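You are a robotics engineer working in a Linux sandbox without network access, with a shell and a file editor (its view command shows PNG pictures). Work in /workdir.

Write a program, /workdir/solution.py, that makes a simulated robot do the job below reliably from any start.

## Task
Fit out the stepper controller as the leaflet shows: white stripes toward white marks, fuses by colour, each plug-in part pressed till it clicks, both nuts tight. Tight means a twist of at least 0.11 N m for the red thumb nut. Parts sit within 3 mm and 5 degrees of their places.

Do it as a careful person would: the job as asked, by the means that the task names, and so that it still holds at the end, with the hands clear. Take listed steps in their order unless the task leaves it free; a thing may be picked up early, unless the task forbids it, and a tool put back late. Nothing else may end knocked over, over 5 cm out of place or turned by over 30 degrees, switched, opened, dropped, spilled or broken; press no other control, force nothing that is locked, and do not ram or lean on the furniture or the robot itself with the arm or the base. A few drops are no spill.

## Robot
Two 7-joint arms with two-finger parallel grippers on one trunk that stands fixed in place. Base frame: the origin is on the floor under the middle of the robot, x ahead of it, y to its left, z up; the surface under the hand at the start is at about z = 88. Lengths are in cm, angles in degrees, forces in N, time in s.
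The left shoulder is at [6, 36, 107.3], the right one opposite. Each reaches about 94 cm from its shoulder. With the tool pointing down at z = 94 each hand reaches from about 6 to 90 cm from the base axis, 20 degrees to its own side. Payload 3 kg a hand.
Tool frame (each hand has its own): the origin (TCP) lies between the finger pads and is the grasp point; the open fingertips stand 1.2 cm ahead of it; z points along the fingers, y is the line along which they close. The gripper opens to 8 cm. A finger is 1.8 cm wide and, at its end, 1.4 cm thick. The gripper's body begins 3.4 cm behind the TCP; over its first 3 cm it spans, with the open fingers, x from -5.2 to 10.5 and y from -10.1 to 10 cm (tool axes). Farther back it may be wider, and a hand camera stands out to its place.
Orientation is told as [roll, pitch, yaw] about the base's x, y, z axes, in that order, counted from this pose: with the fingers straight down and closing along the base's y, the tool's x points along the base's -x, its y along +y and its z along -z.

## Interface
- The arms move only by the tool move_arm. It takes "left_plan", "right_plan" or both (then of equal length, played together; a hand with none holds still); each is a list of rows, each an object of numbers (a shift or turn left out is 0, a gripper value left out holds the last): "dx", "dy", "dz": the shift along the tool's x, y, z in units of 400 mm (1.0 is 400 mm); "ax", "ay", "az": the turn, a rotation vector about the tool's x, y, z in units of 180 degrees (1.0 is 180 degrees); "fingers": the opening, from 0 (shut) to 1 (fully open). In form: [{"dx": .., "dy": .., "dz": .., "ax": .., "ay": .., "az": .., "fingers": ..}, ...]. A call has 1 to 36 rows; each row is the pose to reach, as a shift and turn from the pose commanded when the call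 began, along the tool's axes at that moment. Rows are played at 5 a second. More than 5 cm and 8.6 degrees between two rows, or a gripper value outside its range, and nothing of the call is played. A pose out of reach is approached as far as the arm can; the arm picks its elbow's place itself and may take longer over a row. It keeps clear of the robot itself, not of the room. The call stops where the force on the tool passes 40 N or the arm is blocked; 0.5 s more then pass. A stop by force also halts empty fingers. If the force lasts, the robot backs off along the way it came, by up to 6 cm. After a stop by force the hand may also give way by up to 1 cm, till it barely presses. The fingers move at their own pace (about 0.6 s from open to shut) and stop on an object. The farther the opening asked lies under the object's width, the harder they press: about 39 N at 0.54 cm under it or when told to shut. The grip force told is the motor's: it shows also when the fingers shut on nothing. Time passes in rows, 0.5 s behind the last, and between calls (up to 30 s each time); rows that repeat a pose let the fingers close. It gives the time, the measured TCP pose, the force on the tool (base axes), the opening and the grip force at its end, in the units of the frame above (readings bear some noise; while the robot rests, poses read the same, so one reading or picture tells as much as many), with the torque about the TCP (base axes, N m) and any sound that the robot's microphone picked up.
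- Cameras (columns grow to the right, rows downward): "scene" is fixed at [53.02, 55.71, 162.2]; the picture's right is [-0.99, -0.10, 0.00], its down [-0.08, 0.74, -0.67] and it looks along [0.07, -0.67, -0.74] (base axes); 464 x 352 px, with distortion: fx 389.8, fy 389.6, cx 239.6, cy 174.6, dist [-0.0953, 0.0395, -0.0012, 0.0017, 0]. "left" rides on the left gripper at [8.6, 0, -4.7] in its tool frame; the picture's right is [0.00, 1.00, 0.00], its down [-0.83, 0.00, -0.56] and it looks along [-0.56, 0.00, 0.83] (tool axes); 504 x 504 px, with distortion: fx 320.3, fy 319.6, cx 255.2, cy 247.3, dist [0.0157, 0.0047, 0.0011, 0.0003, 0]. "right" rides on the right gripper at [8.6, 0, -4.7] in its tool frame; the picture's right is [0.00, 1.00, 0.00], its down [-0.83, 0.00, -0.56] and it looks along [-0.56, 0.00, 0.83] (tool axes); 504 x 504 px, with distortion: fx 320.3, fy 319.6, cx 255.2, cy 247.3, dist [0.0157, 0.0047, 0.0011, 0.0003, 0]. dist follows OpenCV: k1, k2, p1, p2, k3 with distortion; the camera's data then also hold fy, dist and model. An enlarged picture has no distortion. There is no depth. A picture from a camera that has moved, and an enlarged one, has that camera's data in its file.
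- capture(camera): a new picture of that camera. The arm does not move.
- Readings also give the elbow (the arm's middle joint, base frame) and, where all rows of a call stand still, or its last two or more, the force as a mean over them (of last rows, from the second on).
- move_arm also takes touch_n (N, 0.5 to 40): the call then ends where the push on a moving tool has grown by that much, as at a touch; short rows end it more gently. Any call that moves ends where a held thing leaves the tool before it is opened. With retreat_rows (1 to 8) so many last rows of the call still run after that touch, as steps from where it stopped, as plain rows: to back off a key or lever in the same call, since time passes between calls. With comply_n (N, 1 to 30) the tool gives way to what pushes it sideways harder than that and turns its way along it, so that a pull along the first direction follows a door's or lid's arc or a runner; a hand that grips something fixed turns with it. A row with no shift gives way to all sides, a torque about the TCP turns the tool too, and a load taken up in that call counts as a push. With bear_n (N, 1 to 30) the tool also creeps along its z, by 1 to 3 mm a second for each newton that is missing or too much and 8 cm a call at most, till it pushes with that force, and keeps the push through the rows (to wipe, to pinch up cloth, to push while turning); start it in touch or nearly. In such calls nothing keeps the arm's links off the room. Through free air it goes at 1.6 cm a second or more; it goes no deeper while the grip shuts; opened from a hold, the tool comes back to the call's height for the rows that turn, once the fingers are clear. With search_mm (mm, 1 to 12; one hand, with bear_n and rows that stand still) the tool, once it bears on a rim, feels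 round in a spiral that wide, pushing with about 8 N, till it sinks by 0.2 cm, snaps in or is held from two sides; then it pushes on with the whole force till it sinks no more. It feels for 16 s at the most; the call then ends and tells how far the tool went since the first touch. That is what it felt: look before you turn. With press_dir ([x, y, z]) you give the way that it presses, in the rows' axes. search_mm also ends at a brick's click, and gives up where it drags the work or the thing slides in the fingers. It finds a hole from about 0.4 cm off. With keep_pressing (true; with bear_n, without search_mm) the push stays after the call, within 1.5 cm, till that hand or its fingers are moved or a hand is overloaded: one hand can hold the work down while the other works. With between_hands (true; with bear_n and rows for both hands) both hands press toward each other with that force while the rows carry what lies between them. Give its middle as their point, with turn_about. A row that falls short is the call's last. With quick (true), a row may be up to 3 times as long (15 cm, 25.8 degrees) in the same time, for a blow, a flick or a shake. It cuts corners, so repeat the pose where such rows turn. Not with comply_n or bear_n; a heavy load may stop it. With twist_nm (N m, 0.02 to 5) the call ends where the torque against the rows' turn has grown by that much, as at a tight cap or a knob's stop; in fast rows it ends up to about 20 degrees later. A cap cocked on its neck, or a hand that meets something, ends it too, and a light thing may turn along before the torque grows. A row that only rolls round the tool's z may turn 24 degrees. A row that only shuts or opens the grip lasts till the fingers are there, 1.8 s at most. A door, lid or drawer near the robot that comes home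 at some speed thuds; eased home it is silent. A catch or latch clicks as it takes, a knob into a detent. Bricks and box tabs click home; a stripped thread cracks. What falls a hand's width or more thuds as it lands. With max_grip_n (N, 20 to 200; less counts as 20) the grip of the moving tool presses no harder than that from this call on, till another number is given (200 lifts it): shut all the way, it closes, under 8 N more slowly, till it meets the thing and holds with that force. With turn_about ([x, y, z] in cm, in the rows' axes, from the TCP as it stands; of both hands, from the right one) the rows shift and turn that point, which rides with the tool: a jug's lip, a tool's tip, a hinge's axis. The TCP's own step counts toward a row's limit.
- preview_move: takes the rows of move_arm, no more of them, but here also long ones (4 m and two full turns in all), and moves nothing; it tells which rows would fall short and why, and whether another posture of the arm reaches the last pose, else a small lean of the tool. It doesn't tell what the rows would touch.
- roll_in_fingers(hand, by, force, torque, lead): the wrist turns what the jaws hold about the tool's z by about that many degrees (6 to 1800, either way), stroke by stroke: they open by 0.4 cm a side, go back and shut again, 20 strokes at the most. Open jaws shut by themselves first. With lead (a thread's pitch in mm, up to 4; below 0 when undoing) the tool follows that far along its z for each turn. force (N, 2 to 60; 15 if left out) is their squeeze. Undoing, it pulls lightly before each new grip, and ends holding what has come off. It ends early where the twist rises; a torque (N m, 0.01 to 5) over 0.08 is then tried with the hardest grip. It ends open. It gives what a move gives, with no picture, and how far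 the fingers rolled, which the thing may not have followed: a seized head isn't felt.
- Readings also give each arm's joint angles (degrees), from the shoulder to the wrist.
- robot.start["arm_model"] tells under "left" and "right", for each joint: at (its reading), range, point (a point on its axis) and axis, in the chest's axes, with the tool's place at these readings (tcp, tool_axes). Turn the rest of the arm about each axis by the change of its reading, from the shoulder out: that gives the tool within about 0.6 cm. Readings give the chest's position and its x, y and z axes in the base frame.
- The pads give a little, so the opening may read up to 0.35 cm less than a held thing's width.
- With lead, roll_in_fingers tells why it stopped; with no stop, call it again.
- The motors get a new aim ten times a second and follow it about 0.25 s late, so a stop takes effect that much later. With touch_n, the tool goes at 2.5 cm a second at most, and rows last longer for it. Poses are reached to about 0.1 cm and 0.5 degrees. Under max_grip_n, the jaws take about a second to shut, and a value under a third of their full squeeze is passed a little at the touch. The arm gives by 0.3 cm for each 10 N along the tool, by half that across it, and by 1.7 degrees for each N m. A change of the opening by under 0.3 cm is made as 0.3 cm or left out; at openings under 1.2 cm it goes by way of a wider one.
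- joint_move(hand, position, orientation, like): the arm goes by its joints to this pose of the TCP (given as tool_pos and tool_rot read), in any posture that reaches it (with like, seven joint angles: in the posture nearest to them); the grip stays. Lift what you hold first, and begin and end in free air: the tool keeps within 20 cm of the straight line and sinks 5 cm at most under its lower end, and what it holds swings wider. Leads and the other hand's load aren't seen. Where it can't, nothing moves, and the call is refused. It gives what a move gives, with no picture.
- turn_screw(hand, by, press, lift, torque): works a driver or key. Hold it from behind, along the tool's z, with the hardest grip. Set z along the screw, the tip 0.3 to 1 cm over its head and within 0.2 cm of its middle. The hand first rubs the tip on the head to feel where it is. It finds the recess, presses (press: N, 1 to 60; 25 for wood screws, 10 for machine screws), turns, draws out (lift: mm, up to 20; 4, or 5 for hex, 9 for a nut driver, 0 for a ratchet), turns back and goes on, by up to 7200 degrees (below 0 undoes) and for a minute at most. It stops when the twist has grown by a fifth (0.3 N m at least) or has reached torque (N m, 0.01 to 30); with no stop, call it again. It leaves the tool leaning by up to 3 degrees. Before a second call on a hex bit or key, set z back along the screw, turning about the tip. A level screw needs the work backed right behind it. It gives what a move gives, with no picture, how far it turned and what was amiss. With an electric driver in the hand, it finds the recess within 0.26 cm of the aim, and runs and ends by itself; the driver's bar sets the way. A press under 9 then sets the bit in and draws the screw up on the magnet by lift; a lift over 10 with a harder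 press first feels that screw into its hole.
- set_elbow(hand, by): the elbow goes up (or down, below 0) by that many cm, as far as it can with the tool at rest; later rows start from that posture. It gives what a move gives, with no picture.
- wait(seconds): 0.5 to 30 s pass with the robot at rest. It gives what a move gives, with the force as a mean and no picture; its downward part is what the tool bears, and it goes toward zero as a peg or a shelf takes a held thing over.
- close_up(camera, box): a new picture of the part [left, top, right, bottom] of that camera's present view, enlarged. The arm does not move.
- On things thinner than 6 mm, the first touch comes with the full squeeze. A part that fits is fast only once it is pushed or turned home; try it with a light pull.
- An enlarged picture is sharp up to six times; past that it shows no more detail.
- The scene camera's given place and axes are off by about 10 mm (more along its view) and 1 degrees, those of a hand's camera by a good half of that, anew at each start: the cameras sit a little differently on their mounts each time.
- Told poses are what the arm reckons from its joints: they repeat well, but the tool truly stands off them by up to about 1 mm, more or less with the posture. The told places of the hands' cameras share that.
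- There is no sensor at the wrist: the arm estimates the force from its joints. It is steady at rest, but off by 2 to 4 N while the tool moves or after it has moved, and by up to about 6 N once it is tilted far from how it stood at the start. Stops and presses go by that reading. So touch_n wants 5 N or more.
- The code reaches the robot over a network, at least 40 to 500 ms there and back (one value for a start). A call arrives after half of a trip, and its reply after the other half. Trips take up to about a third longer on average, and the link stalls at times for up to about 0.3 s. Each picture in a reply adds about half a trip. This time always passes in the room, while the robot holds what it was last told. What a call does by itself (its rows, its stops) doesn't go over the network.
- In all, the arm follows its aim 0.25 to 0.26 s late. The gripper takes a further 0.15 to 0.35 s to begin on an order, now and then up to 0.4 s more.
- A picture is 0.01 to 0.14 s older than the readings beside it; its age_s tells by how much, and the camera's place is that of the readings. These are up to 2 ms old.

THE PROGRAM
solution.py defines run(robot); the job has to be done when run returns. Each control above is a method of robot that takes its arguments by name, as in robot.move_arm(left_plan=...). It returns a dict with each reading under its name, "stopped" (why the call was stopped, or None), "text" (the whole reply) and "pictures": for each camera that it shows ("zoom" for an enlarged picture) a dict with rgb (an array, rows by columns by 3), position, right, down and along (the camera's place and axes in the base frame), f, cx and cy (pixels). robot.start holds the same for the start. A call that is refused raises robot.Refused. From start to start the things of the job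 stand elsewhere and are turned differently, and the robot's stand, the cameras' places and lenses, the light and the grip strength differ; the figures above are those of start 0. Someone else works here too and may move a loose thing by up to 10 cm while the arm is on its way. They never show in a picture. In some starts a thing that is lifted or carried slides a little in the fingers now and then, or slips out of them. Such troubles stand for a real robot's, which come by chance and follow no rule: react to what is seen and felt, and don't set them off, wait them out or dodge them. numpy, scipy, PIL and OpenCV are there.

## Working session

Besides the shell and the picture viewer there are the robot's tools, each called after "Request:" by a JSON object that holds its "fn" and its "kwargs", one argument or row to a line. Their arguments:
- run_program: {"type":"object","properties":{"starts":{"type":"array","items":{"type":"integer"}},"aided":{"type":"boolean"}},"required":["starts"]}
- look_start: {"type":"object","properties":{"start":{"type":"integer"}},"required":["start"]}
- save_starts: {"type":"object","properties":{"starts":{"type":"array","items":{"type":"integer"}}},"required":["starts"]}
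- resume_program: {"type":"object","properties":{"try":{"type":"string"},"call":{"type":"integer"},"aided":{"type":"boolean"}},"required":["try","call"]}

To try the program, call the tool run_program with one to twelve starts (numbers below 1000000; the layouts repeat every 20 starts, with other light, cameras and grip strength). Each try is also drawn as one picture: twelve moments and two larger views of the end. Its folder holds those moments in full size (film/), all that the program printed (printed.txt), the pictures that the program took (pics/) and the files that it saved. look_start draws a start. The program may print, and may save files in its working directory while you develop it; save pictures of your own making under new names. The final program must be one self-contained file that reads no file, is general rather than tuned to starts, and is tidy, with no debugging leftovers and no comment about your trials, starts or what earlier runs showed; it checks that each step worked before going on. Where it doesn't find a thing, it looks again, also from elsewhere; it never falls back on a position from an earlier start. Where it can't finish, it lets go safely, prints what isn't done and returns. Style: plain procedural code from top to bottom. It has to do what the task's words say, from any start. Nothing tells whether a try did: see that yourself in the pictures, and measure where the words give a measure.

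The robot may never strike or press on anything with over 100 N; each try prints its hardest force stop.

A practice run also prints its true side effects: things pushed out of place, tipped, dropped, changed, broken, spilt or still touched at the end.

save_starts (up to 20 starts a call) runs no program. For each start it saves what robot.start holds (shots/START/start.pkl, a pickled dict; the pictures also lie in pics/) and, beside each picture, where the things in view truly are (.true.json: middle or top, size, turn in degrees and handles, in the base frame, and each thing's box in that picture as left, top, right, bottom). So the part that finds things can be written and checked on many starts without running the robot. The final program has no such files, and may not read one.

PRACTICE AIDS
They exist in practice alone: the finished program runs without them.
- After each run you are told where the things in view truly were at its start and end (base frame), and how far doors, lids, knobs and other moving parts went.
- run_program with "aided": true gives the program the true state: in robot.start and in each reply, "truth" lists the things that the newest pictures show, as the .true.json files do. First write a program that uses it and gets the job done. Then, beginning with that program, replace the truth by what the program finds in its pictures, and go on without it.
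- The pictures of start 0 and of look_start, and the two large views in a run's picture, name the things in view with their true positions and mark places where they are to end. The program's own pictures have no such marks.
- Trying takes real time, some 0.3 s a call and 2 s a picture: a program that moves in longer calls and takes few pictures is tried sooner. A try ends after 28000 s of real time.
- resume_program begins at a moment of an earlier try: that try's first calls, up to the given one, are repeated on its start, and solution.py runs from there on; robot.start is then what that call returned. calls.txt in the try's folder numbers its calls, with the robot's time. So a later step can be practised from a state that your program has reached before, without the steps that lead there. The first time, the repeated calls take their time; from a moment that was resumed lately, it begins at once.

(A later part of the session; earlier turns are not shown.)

```bash
cd /workdir && cat src/d_board.py src/e_search.py src/f_planning.py
```

```text
# ---------------------------------------------------------------- the board and the cameras

def on_level(view, pixels, height):
    """Where these pixels' rays meet a level plane."""
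    rays = np.c_[(pixels - view["centre"]) / view["f"], np.ones(len(pixels))] @ view["camera"][:3, :3].T
    eye = view["camera"][:3, 3]
    return eye + rays * ((height - eye[2]) / np.minimum(rays[:, 2], -0.05))[:, None]


def board_guesses(view, height):
    """Rough poses of the blue patches that are about as large as the circuit board."""
    blue = (cv2.blur(colour_map(view, "board"), (3, 3)) > 0.3).astype(np.uint8)
    guesses = []
    for rim in cv2.findContours(blue, cv2.RETR_EXTERNAL, cv2.CHAIN_APPROX_SIMPLE)[0]:
        points = on_level(view, rim[:, 0].astype(float), height)[:, :2].astype(np.float32)
        middle, (length, width), angle = cv2.minAreaRect(points)
        if length < width:
            length, width, angle = width, length, angle + 90
        if 13 < length < 25 and 8 < width < 16:
            guesses += [flat(*middle, height + rise, angle + turn + flip)
                        for rise in (-1.4, 0, 1.4) for turn in (-4, -2, 0, 2, 4) for flip in (0, 180)]
    return guesses


def find_board():
    """Looks over the bench from one place after another till the board is found."""
    park("left")
    for x, y, z in ((48, -2, 120), (44, -16, 122), (44, 10, 122), (56, -8, 120), (36, -2, 122)):
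        move("right", [drawn_in("right", flat(x, y, z) @ DOWN)])
        view = look("right", carry(aim("right") @ MOUNT, [0, -2, 36]), 24)
        guesses = board_guesses(view, 94.0)
        if guesses:
            rough = [pose for _, pose in slide(view, BOARD, guesses, 3.0, 0.2)[:3]]
            score, pose = refine(view, BOARD, rough, [0.2, 0.2, 0.4, 0.5, 0.5, 1])
            if score > 0.12:
                return flat(*pose[:3, 3], yaw_of(pose))
    raise Failed("the controller's board was not found")


def calibrate(hand):
    """Finds how this hand's camera sits on its mount, and the board's pose, from several views of the board."""
    park(other(hand))
    side, board = SIDE[hand], tray_of(hand)
    middle = carry(board, [-1, 0.5, 0])
    sights = []
    for heading, lean, distance in ((0, (0, 0), 21), (0, (0, -22), 25), (45, (0, 0), 21), (-45, (0, 0), 21),
                                    (-90, (0, -18), 24), (-90, (0, 0), 21)):
        travel(hand, drawn_in(hand, camera_pose(yaw_of(board) + 90 + side * heading, lean, middle, distance)))
        view = look(hand, middle, 9)
        guesses = [raised(board, rise) @ flat(yaw=turn) for rise in (-1.5, -0.75, 0, 0.75, 1.5) for turn in (-1.5, 0, 1.5)]
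        rough = [pose for _, pose in slide(view, BOARD, guesses, 3.0, 0.15)[:2]]
        score, pose = refine(view, BOARD, rough, [0.15, 0.15, 0.3, 0.6, 0.6, 0.7])
        if score > 0.3:
            points = outline(view, BOARD, pose, 0.8)[0]
            sights.append((view, points, project(view, carry(pose, points))))
    if len(sights) < 4:
        raise Failed(f"the {hand} camera could not be checked against the board")

    def misses(vector):
        pose = board @ flat(*vector[6:])
        return np.concatenate([(project({**view, "camera": view["told"] @ nudge(vector[:6])}, carry(pose, points))
                                - pixels).ravel() for view, points, pixels in sights])

    answer = least_squares(misses, np.zeros(10), loss="soft_l1").x
    state[hand]["mount"] = nudge(answer[:6])
    state[hand]["tray"] = board @ flat(*answer[6:])


# ---------------------------------------------------------------- finding the loose parts

def fittings(board):
    """The controller and all that is on it, as (pose, solids)."""
    return [(board, HOUSING + SOCKETS + STUDS)] + [(board @ seat, SHAPES[kind]) for kind, seat in state["fitted"]]


def fingers_of(hand):
    """The two fingers, as (pose, solids)."""
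    half = opening(hand) / 2
    return (aim(hand), [(0, side * (half + thick / 2 - 0.04), 2.0, thick, top, tip, None)
                        for side in (-1, 1) for thick, top, tip in ((1.6, -0.6, TIP), (2.7, -6, -0.6))])


def apart(first, second):
    return norm(first[:2, 3] - second[:2, 3])


def patches(view, hand, kind):
    """Poses on the tray under the patches that have this part's colour."""
    part, tray = PARTS[kind], tray_of(hand)
    floor = tray[2, 3] + TRAY_Z
    scale = pixels_per_cm(view, flat(*on_level(view, view["size"][None] / 2, floor)[0]))
    painted = (colour_map(view, part.colour) > 0.4).astype(np.uint8)
    corners = [(x, y, z) for x in (-10, 10) for y in (-6.4, 6.4) for z in (TRAY_Z, 0.7)]
    cv2.fillConvexPoly(painted, cv2.convexHull(project(view, carry(board_of(hand), corners)).astype(np.int32)), 0)
    merged = cv2.dilate(painted, np.ones((int(scale * (1.2 if kind == "driver" else 0.1)) + 1,) * 2, np.uint8))
    count, labels, _, middles = cv2.connectedComponentsWithStats(merged)
    areas = np.bincount(labels.ravel(), painted.ravel(), count) / scale ** 2
    level = floor + part.rest + (3.0 if kind == "pillar" else 1.0)
    places = carry(inv(tray), on_level(view, middles[1:], level))
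    return [tray @ flat(x, y, TRAY_Z + part.rest) for (x, y, _), area in zip(places, areas[1:])
            if part.area[0] < area < part.area[1] and abs(x) < TRAY_X + 0.5 and TRAY_Y[0] - 0.5 < y < TRAY_Y[1] + 0.5]


def match(view, hand, kind, seed):
    """The best pose for an upright part near the seed, as (merit, pose)."""
    solids, part = SHAPES[kind], PARTS[kind]
    blockers = [fingers_of(hand), *fittings(board_of(hand))]
    guesses = [seed @ flat(yaw=turn) for turn in np.arange(0, max(part.period, 1), 10)]
    if kind == "bridge":
        guesses = [seed @ flat(yaw=turn) @ flat(x) for turn in range(-90, 90, 3) for x in (-3.4, 3.4)]
    tries = []
    for _, pose in slide(view, solids, guesses, 0.9, 0.1, blockers):
        if len(tries) < 3 and all(abs(wrapped(yaw_of(pose) - yaw_of(known), part.period or 1)) > 40 for known in tries):
            tries.append(pose)
    turn = 0 if not part.period else 1.5 if kind == "bridge" else 4
    return refine(view, solids, tries, [0.08, 0.08, 0.02, 0, 0, turn], blockers)


def wanted(kind):
    """How many parts of this kind are still to be fitted but not known on the tray."""
    return (sum(name == kind for name, _ in STEPS) - sum(name == kind for name, _ in state["fitted"])
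            - sum(name == kind for name, _ in state["loose"]))


def note_parts(view, hand, kinds, middle, reach):
    """Adds what a picture shows of these kinds around the middle to the known loose parts."""
    tray = tray_of(hand)
    for kind in kinds:
        for seed in patches(view, hand, kind) if wanted(kind) > 0 else ():
            known = [tray @ pose for _, pose in state["loose"]]
            if abs(carry(inv(tray), seed[:3, 3])[:2] - middle).max() > reach or wanted(kind) <= 0 or any(
                    apart(seed, pose) < 1.3 for pose in known):
                continue
            score, pose = match(view, hand, kind, seed)
            if score > 0.42 and all(apart(pose, place) > 1.0 for place in known):
                state["loose"].append((kind, inv(tray) @ pose))


def survey(kinds, first=(0, 0)):
    """Looks over the tray, beginning near the given place, till no part of these kinds is missing."""
    small = [kind for kind in kinds if kind != "bridge"]
    for x, y in sorted([(19.3, 3.3), (-19.3, 3.3), (0, 10.5)], key=lambda place: norm(np.subtract(place, first))):
        if all(wanted(kind) <= 0 for kind in kinds):
            break
        hand = "left" if carry(tray_of("left"), [x, y, 0])[1] > 0 else "right"
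        tray = tray_of(hand)
        park(other(hand))
        middle = carry(tray, [x, y, TRAY_Z + 1])
        travel(hand, drawn_in(hand, camera_pose(yaw_of(tray) + 90, (0, 8 if x else 0), middle, 25)), 8)
        if "bridge" in kinds and wanted("bridge") > 0:
            note_parts(look(hand, middle, 12), hand, ["bridge"], (x, y), 12)
        for tile in [(x + dx, y + dy) for dx in (-4.8, 4.8) for dy in ((-4.8, 4.8) if x else (0,))]:
            if any(wanted(kind) > 0 for kind in small):
                note_parts(look(hand, carry(tray, [*tile, TRAY_Z + 1]), 6.8), hand, small, tile, 5.3)


# ---------------------------------------------------------------- choosing a hand and a hold

Hold = namedtuple("Hold", "cost tool width")
Plan = namedtuple("Plan", "hand hold start end")


def hand_points(width):
    """Points on the hand's skin, with the jaws this far apart, in the tool's frame."""
    blocks = [(-2.4, 2.4, -10.2, 10.2, -9, -3.4), (-5.3, -2.4, -1.8, 1.8, -9, -4.2), (2.4, 10.6, -2.3, 2.3, -8, -3.4)]
    for side in (-1, 1):
        blocks += [(-0.95, 0.95, side * width / 2, side * (width / 2 + thick), top, tip)
                   for thick, top, tip in ((1.5, -0.6, TIP), (2.0, -1.4, -0.6), (2.55, -3.4, -1.4))]
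    points = []
    for block in np.reshape(blocks, (-1, 3, 2)):
        lines = [np.linspace(*ends, int(np.ptp(ends) / 0.55) + 2) for ends in block]
        grid = np.stack(np.meshgrid(*lines), -1).reshape(-1, 3)
        points.append(grid[(grid[:, 2] == block[2, 1]) | np.isin(grid[:, 0], block[0]) | np.isin(grid[:, 1], block[1])])
    return np.vstack(points)


def gap(points, things):
    """How near the points come to any of the things, which are (pose, solids); 2 cm at most."""
    least = 2.0
    for pose, solids in things:
        local = carry(inv(pose), points)
        for x, y, width, depth, bottom, top, _ in solids:
            near = local[(local[:, 2] < top + least) & (local[:, 2] > bottom - least)] - [x, y, 0]
            if top > bottom and len(near):
                beside = (abs(near[:, :2]) - [width / 2, depth / 2]).max(1) if depth else norm(near[:, :2], axis=1) - width / 2
                least = min(least, np.maximum(beside, np.maximum(near[:, 2] - top, bottom - near[:, 2])).min())
    return least


def obstacles():
    """All that a hand has to keep clear of, in the tray's frame."""
    return ([(np.eye(4), TRAY)] + fittings(state["drift"])
            + [(pose, SHAPES[kind]) for kind, pose in state["loose"]])


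def holds(kind, turns):
    """The ways to hold a part from above, with the jaws at these turns from its y; the tool is in the part's frame."""
    part = PARTS[kind]
    x, y, z = part.hold
    leans = (0,) if kind == "nut" else (0, -5, 5, -10, 10)
    shifts = (0,) if not part.period else (0, -0.35, 0.35)
    return [Hold(abs(lean) / 8 + 2 * abs(shift),
                 flat(x, y, z + 0.9 * np.sin(np.radians(abs(lean))), turn) @ DOWN
                 @ nudge([shift, 0, 0, 0, lean, 0]) @ flat(z=-TIP), part.widths[turn // 90 % 2])
            for turn in turns for lean in leans for shift in shifts]


def likes(kind, pose):
    """The poses in which a part looks as it does in this one, as (cost, pose)."""
    return [(0.3 * (turn > 0), pose @ flat(yaw=turn)) for turn in range(0, 360, PARTS[kind].period or 30)]


def strain(hand, hold, pose):
    """What it costs this hand to hold a part that is at this pose on the tray; None if it is out of reach."""
    tool = raised(tray_of(hand) @ pose @ hold.tool, 4.5 if pose[2, 3] < 0 else 5.3 - pose[2, 3])
    return max(0, stretch(hand, tool) - 68.5) * 0.5 if reachable(hand, tool) else None


def has_room(hold, pose, things):
    """Whether the hand is clear of the things when it holds a part at this pose, and when it opens there."""
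    on_tray = pose[2, 3] < -1
    points = carry(pose @ hold.tool, hand_points(hold.width + (1.2 if on_tray else 0)))
    return gap(points, things) > (0.25 if on_tray else -0.05)


def carries(kind, start, ends, turns):
    """The ways to carry a part from its pose to one of the ends without letting go, cheapest first."""
    things, found = obstacles(), []
    for hand in SIDE:
        for hold in holds(kind, turns):
            sides = [[(cost + effort, pose) for place in places for cost, pose in likes(kind, place)
                      for effort in [strain(hand, hold, pose)] if effort is not None] for places in ([start], ends)]
            found += [(hold.cost + first + last + abs(wrapped(yaw_of(end) - yaw_of(begin))) / 400, Plan(hand, hold, begin, end))
                      for first, begin in sides[0] for last, end in sides[1]
                      if end[2, 3] < -1 or PARTS[kind].period or abs(wrapped(yaw_of(end), 180)) < 10]
    for _, plan in sorted(found, key=lambda item: item[0]):
        if has_room(plan.hold, plan.start, things) and has_room(plan.hold, plan.end, things):
            yield plan


def free_places(kind, start):
    """Poses on bare tray where a part may be put down, the nearest first."""
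    taken = [(np.eye(4), HOUSING)] + [(pose, SHAPES[name]) for name, pose in state["loose"] + state["stands"]]
    places = [flat(x, y, TRAY_Z, turn) for x in np.arange(-26, 26.1, 2) for y in np.arange(-4, 10.1, 2)
              for turn in range(0, PARTS[kind].period or 1, 90)
              if gap(np.array([[x, y, TRAY_Z + 1.0]]), taken) > 1.99]
    return sorted(places, key=lambda pose: apart(pose, start))


def choose(kind, start, seat):
    """How to bring a part to its seat, or else to a place on the tray from where it can be brought there."""
    turns = (0, 90, 180, 270) if kind == "bridge" else (0, 180)
    for plan in carries(kind, start, [seat], turns):
        return plan
    for place in free_places(kind, start):
        if any(carries(kind, place, [seat], turns)):
            for plan in carries(kind, start, [place], (0, 90, 180, 270)):
                return plan
    raise Failed(f"no hand can bring the {kind} to its place")
```

```bash
cd /workdir && cat src/g_handling.py src/z_job.py; cat tmp/hooks.py tmp/dev.py tmp/p.sh tmp/mos.py tmp/t3.py
```

```text
# ---------------------------------------------------------------- taking, carrying and fitting

def take(kind, plan):
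    """Looks at a part from close by and grips it. Tells whether it was where the plan has it."""
    hand, hold = plan.hand, plan.hold
    tray = tray_of(hand)
    pose = tray @ plan.start
    park(other(hand))
    travel(hand, raised(pose @ hold.tool, 4.5), hold.width + 1.2)
    view = look(hand, carry(pose, [PARTS[kind].hold[0] / 2, 0, 1]), 9 if kind == "bridge" else 3)
    score, seen = match(view, hand, kind, pose @ flat(*PARTS[kind].hold[:1]))
    if score < 0.35:
        return False
    seen = min((like for _, like in likes(kind, seen)), key=lambda like: abs(wrapped(yaw_of(like) - yaw_of(pose))))
    if apart(seen, pose) > 0.6 or abs(wrapped(yaw_of(seen) - yaw_of(pose))) > 8:
        state["loose"].append((kind, inv(tray) @ seen))
        return False
    tool = seen @ hold.tool
    if not (move(hand, [raised(tool, 2.5)]) and move(hand, [tool], touch_n=8)):
        raise Failed(f"the fingers met something on their way down to the {kind}")
    if abs(grip(hand, 0) - hold.width + 0.07) > 0.25:
        raise Failed(f"the {kind} is not between the fingers as it should be")
    state[hand]["held"] = inv(hold.tool)
    return True


def bring(hand, pose):
    """Carries the held part to a pose."""
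    held = state[hand]["held"]
    tool = pose @ inv(held)
    travel(hand, tool, hanging=tool[2, 3] - pose[2, 3], pace=2.5)


def see_held(view, hand, kind):
    """Finds how the part sits between the fingers now."""
    solids, tool, fingers = SHAPES[kind], view["tool"], [fingers_of(hand)]
    expected = tool @ state[hand]["held"]
    level = flat(*tool[:3, 3], yaw_of(tool))
    firm = fit(view, solids, expected, [0.03, 0.08, 0.01, 0.1, 0.1, 0.4], fingers, level)
    loose = climb(view, solids, expected, np.array([0.15, 0.03, 0.25, 0.3, 5, 0.3]), fingers, level)
    loose = fit(view, solids, loose, [0.15, 0.08, 0.3, 0.2, 8, 0.4], fingers, level, expected)
    merits = [merit(view, solids, pose, fingers) for pose in (firm, loose)]
    state[hand]["held"] = inv(tool) @ (loose if merits[1] > 1.2 * merits[0] + 0.05 else firm)
    return merits, firm, loose


def see_board(view, hand, seat, blockers):
    """Finds the board's pose near a seat: it is not fixed to the tray."""
    board = board_of(hand)
    blockers = [fingers_of(hand), *blockers, *fittings(board)[1:]]
    pose = slide(view, BOARD, [board], 0.6, 0.08, blockers)[0][1]
    pose = climb(view, BOARD, pose, np.array([0.05, 0.05, 0.03, 0.1, 0.1, 0.4]), blockers, board @ seat)
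    pose = fit(view, BOARD, pose, [0.3, 0.3, 0.05, 0.1, 0.1, 1], blockers, board @ seat, board)
    score = merit(view, BOARD, pose, blockers)
    state["drift"] = flat(*(inv(tray_of(hand)) @ pose)[:2, 3], 0, yaw_of(pose) - yaw_of(tray_of(hand)))
    return score, pose


def line_up(hand, kind, seat):
    """Brings the held part over its seat, looks at both, and gives the tool's pose for the seated part."""
    bring(hand, raised(board_of(hand) @ seat, 5.2 - seat[2, 3]))
    half = 9 if kind == "bridge" else 5.5
    view = look(hand, carry(board_of(hand) @ seat, [0, 0, 4.0 - seat[2, 3]]), half)
    see_held(view, hand, kind)
    board = see_board(view, hand, seat, [(view["tool"] @ state[hand]["held"], SHAPES[kind])])[1]
    return board @ seat @ inv(state[hand]["held"])


def bear(hand, force, rows, **options):
    """Pushes straight down with this force."""
    down = (aim(hand)[:3, :3].T @ [0, 0, -1]).tolist()
    move(hand, [aim(hand)] * rows, bear_n=force, press_dir=down, **options)


def height_over(hand, goal):
    return measured(hand)[2, 3] - goal[2, 3]


def press_home(hand, kind, goal):
    """Leads a plug into its socket and presses it till it clicks."""
    move(hand, [raised(goal, PARTS[kind].entry + 1.5)], pace=2.5)
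    move(hand, [raised(goal, PARTS[kind].entry + 0.1)], touch_n=8)
    for force in (10, 18, 25, 30):
        bear(hand, force, 8)
        if not heard("snap") and height_over(hand, goal) > 0.4 and force > 10:
            bear(hand, force, 3, search_mm=3)
        if heard("snap"):
            return True
    return False


def thread_on(hand, kind, goal):
    """Lowers a part over the studs till it rests."""
    move(hand, [raised(goal, PARTS[kind].entry + 0.4)], pace=2.5)
    move(hand, [raised(goal, 0.15)], touch_n=6)
    bear(hand, 6, 8)
    if height_over(hand, goal) > 0.3:
        bear(hand, 10, 3, search_mm=3)
    return height_over(hand, goal) < 0.3


def screw_on(hand, goal):
    """Sets a nut on its stud and turns it tight."""
    move(hand, [raised(goal, 1.8)], pace=2.5)
    move(hand, [raised(goal, 0.3)], touch_n=5)
    bear(hand, 4, 6)
    print("nut height", height_over(hand, goal))
    for _ in range(3):
        reply = call("roll_in_fingers", hand=hand, by=1800, force=15, torque=0.16, lead=0.8)
        state[hand]["aim"] = measured(hand)
        print("nut height", height_over(hand, goal))
        look(hand, carry(aim(hand), [0, 0, 1]), 3)
        if "twist" in reply["text"]:
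            break
    return True


def let_go(hand, extra=0.5):
    grip(hand, opening(hand) + extra)
    move(hand, [drawn_in(hand, raised(aim(hand), 3.0))], pace=1.5)


def set_down(hand, kind, place):
    """Stands the held part on the tray."""
    pose = tray_of(hand) @ place
    bring(hand, raised(pose, 1.0))
    see_held(look(hand, carry(pose, [0, 0, 2]), 3), hand, kind)
    move(hand, [raised(pose, 0.1) @ inv(state[hand]["held"])], touch_n=6)
    bear(hand, 4, 4)
    let_go(hand, 0.8)
    state["loose"].append((kind, place))


def fit_part(kind, seat):
    """Fetches one part and fits it."""
    last = (0, 0)
    for _ in range(6):
        if not any(name == kind for name, _ in state["loose"]):
            survey([kind], last)
        choices = [k for k, (name, _) in enumerate(state["loose"]) if name == kind]
        if not choices:
            raise Failed(f"no {kind} was found")
        pose = state["loose"].pop(min(choices, key=lambda k: apart(state["loose"][k][1], seat)))[1]
        last = pose[:2, 3]
        plan = choose(kind, pose, state["drift"] @ seat)
        if not take(kind, plan):
            continue
        hand = plan.hand
        try:
            if plan.end[2, 3] < -1:
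                set_down(hand, kind, plan.end)
                continue
            end = seat @ flat(yaw=round(yaw_of(inv(state["drift"] @ seat) @ plan.end)))
            goal = line_up(hand, kind, end)
        except Failed as trouble:
            print("TROUBLE", trouble)
            last = carry(inv(tray_of(hand)), aim(hand)[:3, 3])[:2]
            grip(hand, 6)
            look(hand, aim(hand)[:3, 3] - [0, 0, 9], 8)
            continue
        done = screw_on(hand, goal) if kind == "nut" else thread_on(hand, kind, goal) if kind in ("pillar", "bridge") else press_home(hand, kind, goal)
        print("fitted", kind, done, round(height_over(hand, goal), 2))
        let_go(hand)
        state["fitted"].append((kind, seat))
        return
    raise Failed(f"the {kind} could not be fitted")


# ---------------------------------------------------------------- the job

def begin(robot):
    state.clear()
    state.update(robot=robot, reply=robot.start, drift=np.eye(4), fitted=[], loose=[], stands=[])
    for hand in SIDE:
        state[hand] = {"aim": reading(hand), "offset": np.eye(4), "mount": np.eye(4)}


def prepare():
    state["right"]["tray"] = find_board()
    calibrate("right")
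    state["left"]["tray"] = tray_of("right")
    calibrate("left")
    survey(list(PARTS))
    state["stands"] = [(kind, pose) for kind, pose in state["loose"] if PARTS[kind].rest]


def run(robot):
    begin(robot)
    prepare()
    for kind, seat in STEPS:
        try:
            fit_part(kind, flat(*seat))
        except Failed as trouble:
            print("Not done:", trouble)
    for hand in SIDE:
        park(hand)


import pickle as _pk, time as _tm, os as _os
np.set_printoptions(precision=2,suppress=True,linewidth=200)
_T0=_tm.time(); _N=[0]; _C=[0]
def _wrap(name,post=None,pre=None):
    f=globals()[name]
    def g(*a,**k):
        if pre: pre(*a,**k)
        r=f(*a,**k)
        if post: post(r,*a,**k)
        return r
    globals()[name]=g
def _st(): return {k:x for k,x in state.items() if k not in('robot','reply')}
def _look_post(v,hand,*a,**k):
    _N[0]+=1; _C[0]+=1; v['id']=_N[0]
    cv2.imwrite(f'v{_N[0]:03d}.png',v['rgb'][:,:,::-1].astype(np.uint8))
    _pk.dump(dict(view={k:v[k] for k in('told','camera','f','centre','size','tool')},hand=hand,width=opening(hand),state=_st()),open(f'v{_N[0]:03d}.pkl','wb'))
    print(f'[v{_N[0]:03d}]',end=' ')
_wrap('look',_look_post)
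def _call_post(r,control,**k):
    _C[0]+=1
    h=k.get('hand') or ('left' if 'left_plan' in k else 'right')
    extra=[l[:150] for l in r['text'].split('\n') if not l.startswith(('left','right','chest','clock','stops so far','stopped in'))]
    if control!='move_arm' or extra or r['stopped'] or state.get('verbose') or 'bear_n' in k:
        p=carry(inv(tray_of(h)),measured(h)[:3,3]) if 'tray' in state[h] else r[h+'_tool_pos']
        print('   ',f'c{_C[0]}',control[:4],h[0],' '.join(f'{a}={b}' for a,b in k.items() if 'plan' not in a and a not in('hand','press_dir')),p,'F',r[h+'_contact_force'],'Tz',r[h+'_ft_torque'][2],'w',r[h+'_gripper_width'],'|',str(r['stopped'] or '').split(';')[0][:130],*extra)
_wrap('call',_call_post)
def _u(p): u=unfold(p); return f'({u[0]:.2f},{u[1]:.2f},{u[2]:.2f}|{u[3]:.1f},{u[4]:.1f},{u[5]:.1f})'
_wrap('match',lambda r,v,h,kind,seed:print(f'm {kind} {r[0]:.2f}',_u(inv(tray_of(h))@r[1])))
_wrap('calibrate',lambda r,h:print('  CAL',h,_u(state[h]['mount']),_u(tray_of(h)),f't={_tm.time()-_T0:.0f}'))
_wrap('choose',lambda r,kind,*a:print('  plan',r.hand,'hold',_u(r.hold.tool@DOWN),'from',_u(r.start),'to',_u(r.end)))
_H={}
def _held_post(r,v,h,kind):
    t=v['tool']; lv=flat(*t[:3,3],yaw_of(t)); e=t@_H['h']
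    print('held',*[f'{m:.2f} '+_u(inv(lv)@p@inv(e)@lv) for m,p in zip(r[0],r[1:])],'SLID' if r[0][1]>1.2*r[0][0]+.05 else '',end=' ')
_wrap('see_held',_held_post,lambda v,h,kind:_H.update(h=state[h]['held']))
_wrap('see_board',lambda r,v,h,*a:print(f'board {r[0]:.2f}',_u(inv(tray_of(h))@r[1])))
def _fp(kind,seat):
    print(f'== {kind} {seat[:2,3]} call {_C[0]} t={_tm.time()-_T0:.0f}'); _pk.dump(_st(),open(f'c{_C[0]}.pkl','wb'))
_wrap('fit_part',None,_fp)
import pickle,glob,sys,time,os
for _f in sorted(glob.glob('/workdir/src/[a-y]_*.py')): exec(compile(open(_f).read(),_f,'exec'))
np.set_printoptions(precision=3,suppress=True,linewidth=170)
def draw(view,items,k=1,im=None,blockers=()):
    if im is None: im=cv2.resize((255*(view['rgb'][:,:,::-1]/255.)**0.8).astype(np.uint8),None,fx=k,fy=k,interpolation=cv2.INTER_CUBIC)
    for so,M in items:
        P,_=outline(view,so,M,max(0.05,4/k/pixels_per_cm(view,M)),blockers)
        for u in (project(view,carry(M,P))+.5)*k-.5: cv2.circle(im,tuple(np.round(u).astype(int)),0 if k<2 else 1,(255,0,255),-1)
    return im
def grid(ims,n,out='/workdir/tmp/m.png',sz=None):
    ims=[cv2.resize(i,(sz,sz),interpolation=cv2.INTER_AREA) if sz else i for i in ims]
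    while len(ims)%n: ims.append(np.zeros_like(ims[0]))
    cv2.imwrite(out,np.vstack([np.hstack(ims[i:i+n]) for i in range(0,len(ims),n)]))
def loadview(run,i):
    d=glob.glob(f'/workdir/runs/{run}*')[0] if not str(run).startswith('/') else run
    s=pickle.load(open(f'{d}/v{i:03d}.pkl','rb')); v=s['view']; rgb=cv2.imread(f'{d}/v{i:03d}.png')[:,:,::-1].astype(np.float32)
    v.update(rgb=rgb,tones=cv2.GaussianBlur(np.log(rgb+40)*100,(0,0),1.0),maps={},hand=s['hand'],width=s['width'],id=i); state.clear(); state.update(s['state']); state['reply']={s['hand']+'_gripper_width':s['width']}; return v
#!/bin/bash
sed -e 's/move_arm \(left\|right\)//' -e 's/| None \[\]//' -e "s/'stops so far[^']*'//" -e 's/ T \[[^]]*\]//' -e 's/  */ /g' "$1" | grep -v '^ {} .*None \[\]$' | cut -c1-${2:-330}
import sys,cv2,numpy as np,glob
out=sys.argv[1]; n=int(sys.argv[2]); sz=int(sys.argv[3]); fs=sys.argv[4:]
flip=False
if fs[0]=='flip': flip=True; fs=fs[1:]
ims=[]
for f in fs:
    im=cv2.imread(f)
    if flip: im=im[::-1,::-1].copy()
    im=cv2.resize(im,(sz,sz*im.shape[0]//im.shape[1]),interpolation=cv2.INTER_AREA if sz<im.shape[1] else cv2.INTER_CUBIC)
    o=np.zeros((sz,sz,3),np.uint8); o[:im.shape[0]]=im[:sz]
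    cv2.putText(o,f.split('/')[-1][:-4],(4,16),0,0.5,(0,255,255),1); ims.append(o)
while len(ims)%n: ims.append(np.zeros_like(ims[0]))
cv2.imwrite(out,np.vstack([np.hstack(ims[i:i+n]) for i in range(0,len(ims),n)]))
exec(open('/workdir/tmp/dev.py').read())
ims=[]
for i,kind,seat in ((36,'module',flat(-8,3.9,.1)),(78,'red fuse',flat(-7.4,-3.9,.1)),(80,'blue fuse',flat(-4.4,-3.9,.1))):
    v=loadview('013_start11',i); hand=v['hand']
    m,f,l=see_held(v,hand,kind); p=f; fg=fingers_of(hand)
    sc,b=see_board(v,hand,seat,[(p,SHAPES[kind])])
    print(i,kind,m,sc,'part in seat frame',unfold(inv(b@seat)@p),unfold(inv(tray_of(hand))@b))
    im=draw(v,[(SHAPES[kind],p)],1.8,blockers=[fg]); ims.append(draw(v,[(BOARD,b)],1.8,im,[fg,(p,SHAPES[kind])]+fittings(b)[1:]))
v=loadview('013_start11',21); ims.append(draw(v,[],1.8))
grid(ims,2)
```

```bash
cd /workdir && ls runs shots && nproc && free -g && ls runs/013_start11 | head -20 && cut -c1-200 runs/013_start11/printed.txt | head -90
```

```text
runs:
002_start1
003_start0
004_start0
005_start0
006_start0
007_start0
008_start0
008_start11
008_start6
008_start9
009_start0
010_start0
011_start0
011_start11
012_start11
013_start0
013_start11

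shots:
0
1
10
11
12
13
14
15
16
17
18
19
2
3
4
5
6
7
8
9
2
               total        used        free      shared  buff/cache   available
Mem:               3           0           3           0           0           3
Swap:              0           0           0
c112.pkl
c127.pkl
c142.pkl
c157.pkl
c172.pkl
c187.pkl
c202.pkl
c218.pkl
c234.pkl
c248.pkl
c272.pkl
c284.pkl
c297.pkl
c309.pkl
c327.pkl
c44.pkl
c57.pkl
c70.pkl
c83.pkl
c98.pkl
[v001] [v002] [v003] [v004] [v005] [v006] [v007]   CAL right (-0.20,0.39,-0.54|-0.2,0.5,0.0) (56.93,3.75,94.21|-0.0,-0.0,-92.2) t=38
[v008] [v009] [v010] [v011] [v012] [v013]   CAL left (-0.24,0.34,-0.05|0.2,1.1,-0.0) (57.06,3.83,94.09|-0.0,-0.0,-91.7) t=76
[v014] m bridge 0.08 (-1.20,10.45,-2.95|0.0,0.0,-5.0)
m bridge 0.57 (0.06,11.04,-2.93|-0.0,0.0,0.1)
[v015] m relay 0.05 (-3.85,12.48,-3.72|0.0,0.0,51.3)
m pillar 0.08 (-7.44,10.65,-3.77|0.0,-0.0,0.0)
m pillar 0.00 (-6.46,12.46,-3.73|-0.0,-0.0,0.0)
m knob 0.06 (-2.81,9.99,-3.76|0.0,0.0,0.0)
m module 0.15 (-2.56,10.17,-3.76|0.0,-0.0,90.0)
[v016] m pillar 0.10 (7.56,10.68,-3.77|0.0,0.0,0.0)
m pillar 0.07 (8.92,10.16,-3.80|0.0,0.0,0.0)
m knob 0.11 (4.19,10.20,-3.73|-0.0,-0.0,0.0)
m module 0.17 (4.16,10.28,-3.73|-0.0,0.0,92.2)
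m module 0.21 (2.65,10.27,-3.74|-0.0,-0.0,-90.2)
m module 0.04 (10.72,13.72,-3.75|0.0,-0.0,100.7)
[v017] m relay 0.70 (17.97,-0.02,-3.75|0.0,0.0,1.2)
m relay 0.56 (13.37,-0.02,-3.77|0.0,-0.0,1.4)
m nut 0.13 (17.41,-4.33,-3.81|0.0,-0.0,-0.0)
m red fuse 0.70 (17.97,-4.63,-3.66|0.0,-0.0,-0.2)
m yellow fuse 0.72 (13.38,-4.64,-3.67|-0.0,-0.0,-0.3)
m pillar 0.17 (13.18,-4.40,-3.71|0.0,0.0,-0.0)
m pillar 0.02 (19.37,-2.28,-3.77|0.0,0.0,-0.0)
m knob 0.05 (11.85,0.71,-3.75|-0.0,0.0,-0.0)
m module 0.07 (12.12,-3.56,-3.76|-0.0,0.0,-131.0)
m module 0.07 (12.59,0.38,-3.69|0.0,-0.0,-89.5)
[v018] m pillar 0.03 (15.51,9.80,-3.73|-0.0,-0.0,-0.0)
m knob 0.02 (13.90,12.62,-3.74|-0.0,-0.0,-0.0)
m module 0.06 (15.83,13.64,-3.73|-0.0,0.0,89.0)
[v019] m nut 0.74 (27.13,-0.02,-3.74|-0.0,0.0,-0.0)
m nut 0.70 (22.55,-0.02,-3.76|-0.0,0.0,-0.0)
m blue fuse 0.60 (22.55,-4.62,-3.69|0.0,-0.0,1.5)
m pillar 0.24 (26.85,-4.56,-3.72|0.0,-0.0,-0.0)
m pillar 0.06 (26.86,2.14,-3.78|0.0,0.0,-0.0)
m knob 0.81 (27.16,-4.60,-3.79|0.0,-0.0,-0.0)
[v020] m pillar 0.77 (22.56,5.07,-3.81|0.0,0.0,-0.0)
m pillar 0.08 (19.66,14.21,-3.82|0.0,-0.0,-0.0)
m module 0.06 (21.91,13.45,-3.73|0.0,0.0,-89.8)
[v021] m terminal block 0.58 (-22.62,-0.02,-3.71|0.0,-0.0,89.9)
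m terminal block 0.59 (-27.21,-0.03,-3.71|0.0,0.0,0.0)
m pillar 0.16 (-22.58,-5.14,-3.79|-0.0,0.0,0.0)
m pillar 0.16 (-22.58,-5.14,-3.80|-0.0,0.0,0.0)
m module 0.19 (-22.47,-4.97,-3.73|-0.0,0.0,0.8)
m module 0.19 (-27.36,-3.68,-3.70|0.0,0.0,0.3)
m module 0.19 (-22.48,-4.97,-3.75|-0.0,0.0,0.4)
[v022] m pillar 0.67 (-22.63,5.08,-3.80|0.0,-0.0,0.0)
m module 0.64 (-27.24,5.54,-3.80|0.0,0.0,0.0)
[v023] m terminal block 0.60 (-13.42,-0.00,-3.76|0.0,0.0,0.1)
m terminal block 0.61 (-18.03,0.00,-3.79|-0.0,0.0,-0.5)
m driver 0.35 (-13.43,-4.62,-3.74|0.0,0.0,-0.1)
[v024] == terminal block [5.1 4.4] call 44 t=138
  plan left hold (-0.10,0.00,2.27|0.0,-5.0,0.0) from (-13.42,-0.00,-3.76|0.0,0.0,0.1) to (5.10,4.40,0.10|0.0,0.0,0.0)
[v025] m terminal block 0.74 (-13.38,-0.05,-3.80|0.0,-0.0,0.1)
[v026] held 0.28 (0.00,0.00,-0.00|0.0,-0.0,0.0) 0.31 (-0.03,0.02,0.02|-0.2,0.1,0.3)  board 0.66 (0.03,-0.04,0.01|-0.0,0.0,0.0)
    c54 move l bear_n=10 [5.09 4.4  2.48] F [-4.7, 2.4, 10.2] Tz 0.06 w 1.1 | 
    c55 move l bear_n=18 [5.08 4.37 2.36] F [-7.7, 4.8, 18.0] Tz 0.05 w 1.1 |  heard: snap
fitted terminal block True -0.01
== terminal block [1.7 4.4] call 57 t=176
  plan left hold (0.00,0.00,2.20|0.0,0.0,0.0) from (-18.03,0.00,-3.79|-0.0,0.0,-0.5) to (1.73,4.36,0.10|0.0,0.0,0.0)
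[v027] m terminal block 0.74 (-17.95,-0.03,-3.77|-0.0,0.0,0.2)
[v028] held 0.35 (0.00,0.00,0.00|0.0,0.0,-0.0) 0.38 (-0.03,0.02,0.05|-0.1,-0.1,0.2)  board 0.69 (0.03,-0.01,0.01|-0.0,0.0,0.0)
    c67 move l bear_n=10 [1.74 4.4  2.4 ] F [-2.5, 1.0, 9.0] Tz -0.05 w 1.1 | 
    c68 move l bear_n=18 [1.75 4.37 2.29] F [-5.2, 3.0, 17.9] Tz -0.06 w 1.1 |  heard: snap
fitted terminal block True -0.02
== terminal block [-1.7  4.4] call 70 t=211
  plan left hold (0.00,0.00,2.20|0.0,0.0,0.0) from (-22.62,-0.02,-3.71|0.0,-0.0,89.9) to (-1.67,4.39,0.10|0.0,0.0,0.0)
[v029] m terminal block 0.71 (-22.61,-0.05,-3.70|-0.0,-0.0,90.2)
[v030] held 0.29 (0.00,-0.00,0.00|0.0,0.0,-0.0) 0.38 (-0.20,0.01,0.10|-0.1,1.6,0.3)  board 0.58 (0.04,-0.02,-0.01|-0.0,0.1,-0.0)
    c80 move l bear_n=10 [-1.61  4.41  2.45] F [-2.4, 1.5, 10.1] Tz -0.09 w 1.1 | 
    c81 move l bear_n=18 [-1.64  4.39  2.33] F [-5.9, 3.7, 16.9] Tz -0.12 w 1.1 |  heard: snap
fitted terminal block True 0.04
== terminal block [-5.1  4.4] call 83 t=248
  plan left hold (0.00,0.00,2.20|0.0,0.0,0.0) from (-27.21,-0.03,-3.71|0.0,0.0,0.0) to (-5.06,4.38,0.10|0.0,0.0,-0.0)
[v031] m terminal block 0.69 (-27.22,-0.01,-3.74|-0.0,0.0,0.1)
[v032] held 0.33 (0.00,-0.00,0.00|0.0,0.0,-0.0) 0.35 (-0.01,0.02,-0.00|-0.0,0.4,0.2)  board 0.60 (0.04,0.00,0.01|-0.0,0.1,0.1)
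    c93 move l bear_n=10 [-5.03  4.37  2.47] F [-6.4, 2.2, 10.3] Tz -0.08 w 1.1 | 
    c94 move l bear_n=18 [-5.03  4.37  2.46] F [-8.9, 3.7, 18.2] Tz -0.11 w 1.1 | 
    c95 move l bear_n=25 [-5.03  4.37  2.45] F [-9.1, 3.3, 25.0] Tz -0.1 w 1.1 | 
    c96 move l bear_n=30 [-5.05  4.38  2.34] F [-12.4, 6.3, 29.5] Tz -0.16 w 1.1 |  heard: snap
fitted terminal block True 0.02
== knob [ 8.1 -3.9] call 98 t=295
  plan left hold (0.00,0.00,1.80|0.0,0.0,0.0) from (27.16,-4.60,-3.79|0.0,-0.0,-0.0) to (8.14,-3.89,0.72|0.0,0.0,0.1)
[v033] m knob 0.88 (27.24,-4.86,-3.83|0.0,-0.0,-0.0)
[v034] held 0.61 (0.00,0.00,0.00|0.0,-0.0,0.0) 0.72 (-0.05,0.01,0.06|-0.0,0.2,-0.0)  board 0.74 (-0.00,-0.01,0.02|-0.0,0.0,-0.2)
    c108 move l bear_n=10 [ 8.15 -3.92  2.6 ] F [-3.9, 2.8, 9.5] Tz -0.02 w 1.71 | 
    c109 move l bear_n=18 [ 8.16 -3.91  2.59] F [-6.7, 5.5, 19.3] Tz -0.03 w 1.71 | 
    c110 move l bear_n=25 [ 8.16 -3.92  2.48] F [-8.2, 6.7, 25.0] Tz -0.01 w 1.71 |  heard: snap
fitted knob True -0.06
== module [-8.   3.9] call 112 t=333
  plan left hold (0.00,0.25,2.30|0.0,0.0,0.0) from (-27.24,5.54,-3.80|0.0,0.0,0.0) to (-7.99,3.91,0.10|0.0,0.0,-0.2)
[v035] m module 0.68 (-27.15,5.54,-3.79|0.0,-0.0,0.4)
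```

View /workdir/start0/pics/000_scene.png

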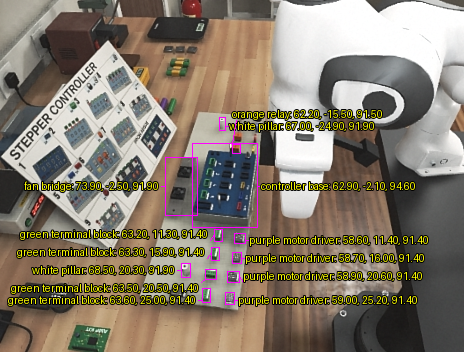

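```bash
cd /workdir && rm -f tmp/m.png && python3 tmp/mos.py tmp/m.png 2 600 runs/013_start11/v021.png runs/013_start11/v023.png runs/013_start0/v021.png runs/013_start0/v023.png; grep -n "driver" runs/013_start0/printed.txt | cut -c1-150 | head -30
```

```text
39:m driver 0.33 (-27.24,-4.61,-3.76|-0.0,-0.0,-90.7)
40:m driver 0.29 (-22.62,-4.62,-3.76|-0.0,-0.0,0.9)
51:m driver 0.37 (-13.42,-4.62,-3.80|-0.0,-0.0,1.6)
52:m driver 0.30 (-18.03,-4.62,-3.72|0.0,-0.0,90.1)
99:== driver [5.1 0.3] call 128 t=428
100:[v037] [v038] [v039] [v040] [v041] [v042] [v043] m driver 0.27 (-22.62,-4.62,-3.77|-0.0,-0.0,-0.3)
101:m driver 0.34 (-27.22,-4.61,-3.73|0.0,0.0,-90.7)
102:[v044] [v045] m driver 0.36 (-13.42,-4.63,-3.79|0.0,0.0,0.3)
103:m driver 0.30 (-18.02,-4.62,-3.71|0.0,-0.0,90.9)
104:[v046] Not done: no driver was found
105:== driver [1.7 0.3] call 143 t=463
106:[v047] [v048] [v049] [v050] [v051] [v052] [v053] m driver 0.27 (-22.59,-4.63,-3.76|-0.0,-0.0,0.8)
107:m driver 0.36 (-27.21,-4.61,-3.78|0.0,0.0,-90.9)
108:[v054] [v055] m driver 0.37 (-13.40,-4.61,-3.81|0.0,0.0,0.7)
109:m driver 0.29 (-18.02,-4.62,-3.74|0.0,-0.0,90.1)
110:[v056] Not done: no driver was found
111:== driver [-1.7  0.3] call 158 t=499
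112:[v057] [v058] [v059] [v060] [v061] [v062] [v063] m driver 0.27 (-22.58,-4.61,-3.73|-0.0,-0.0,0.5)
113:m driver 0.36 (-27.22,-4.59,-3.83|-0.0,-0.0,-90.6)
114:[v064] [v065] m driver 0.39 (-13.39,-4.61,-3.79|0.0,0.0,1.3)
115:m driver 0.28 (-18.00,-4.61,-3.72|0.0,0.0,90.5)
116:[v066] Not done: no driver was found
117:== driver [-5.1  0.3] call 173 t=534
118:[v067] [v068] [v069] [v070] [v071] [v072] [v073] m driver 0.36 (-27.24,-4.61,-3.80|-0.0,-0.0,-91.2)
119:m driver 0.27 (-22.61,-4.64,-3.74|-0.0,0.0,0.8)
120:[v074] [v075] m driver 0.34 (-13.42,-4.64,-3.79|-0.0,-0.0,0.3)
121:m driver 0.30 (-18.02,-4.63,-3.72|0.0,-0.0,90.1)
122:[v076] Not done: no driver was found
```

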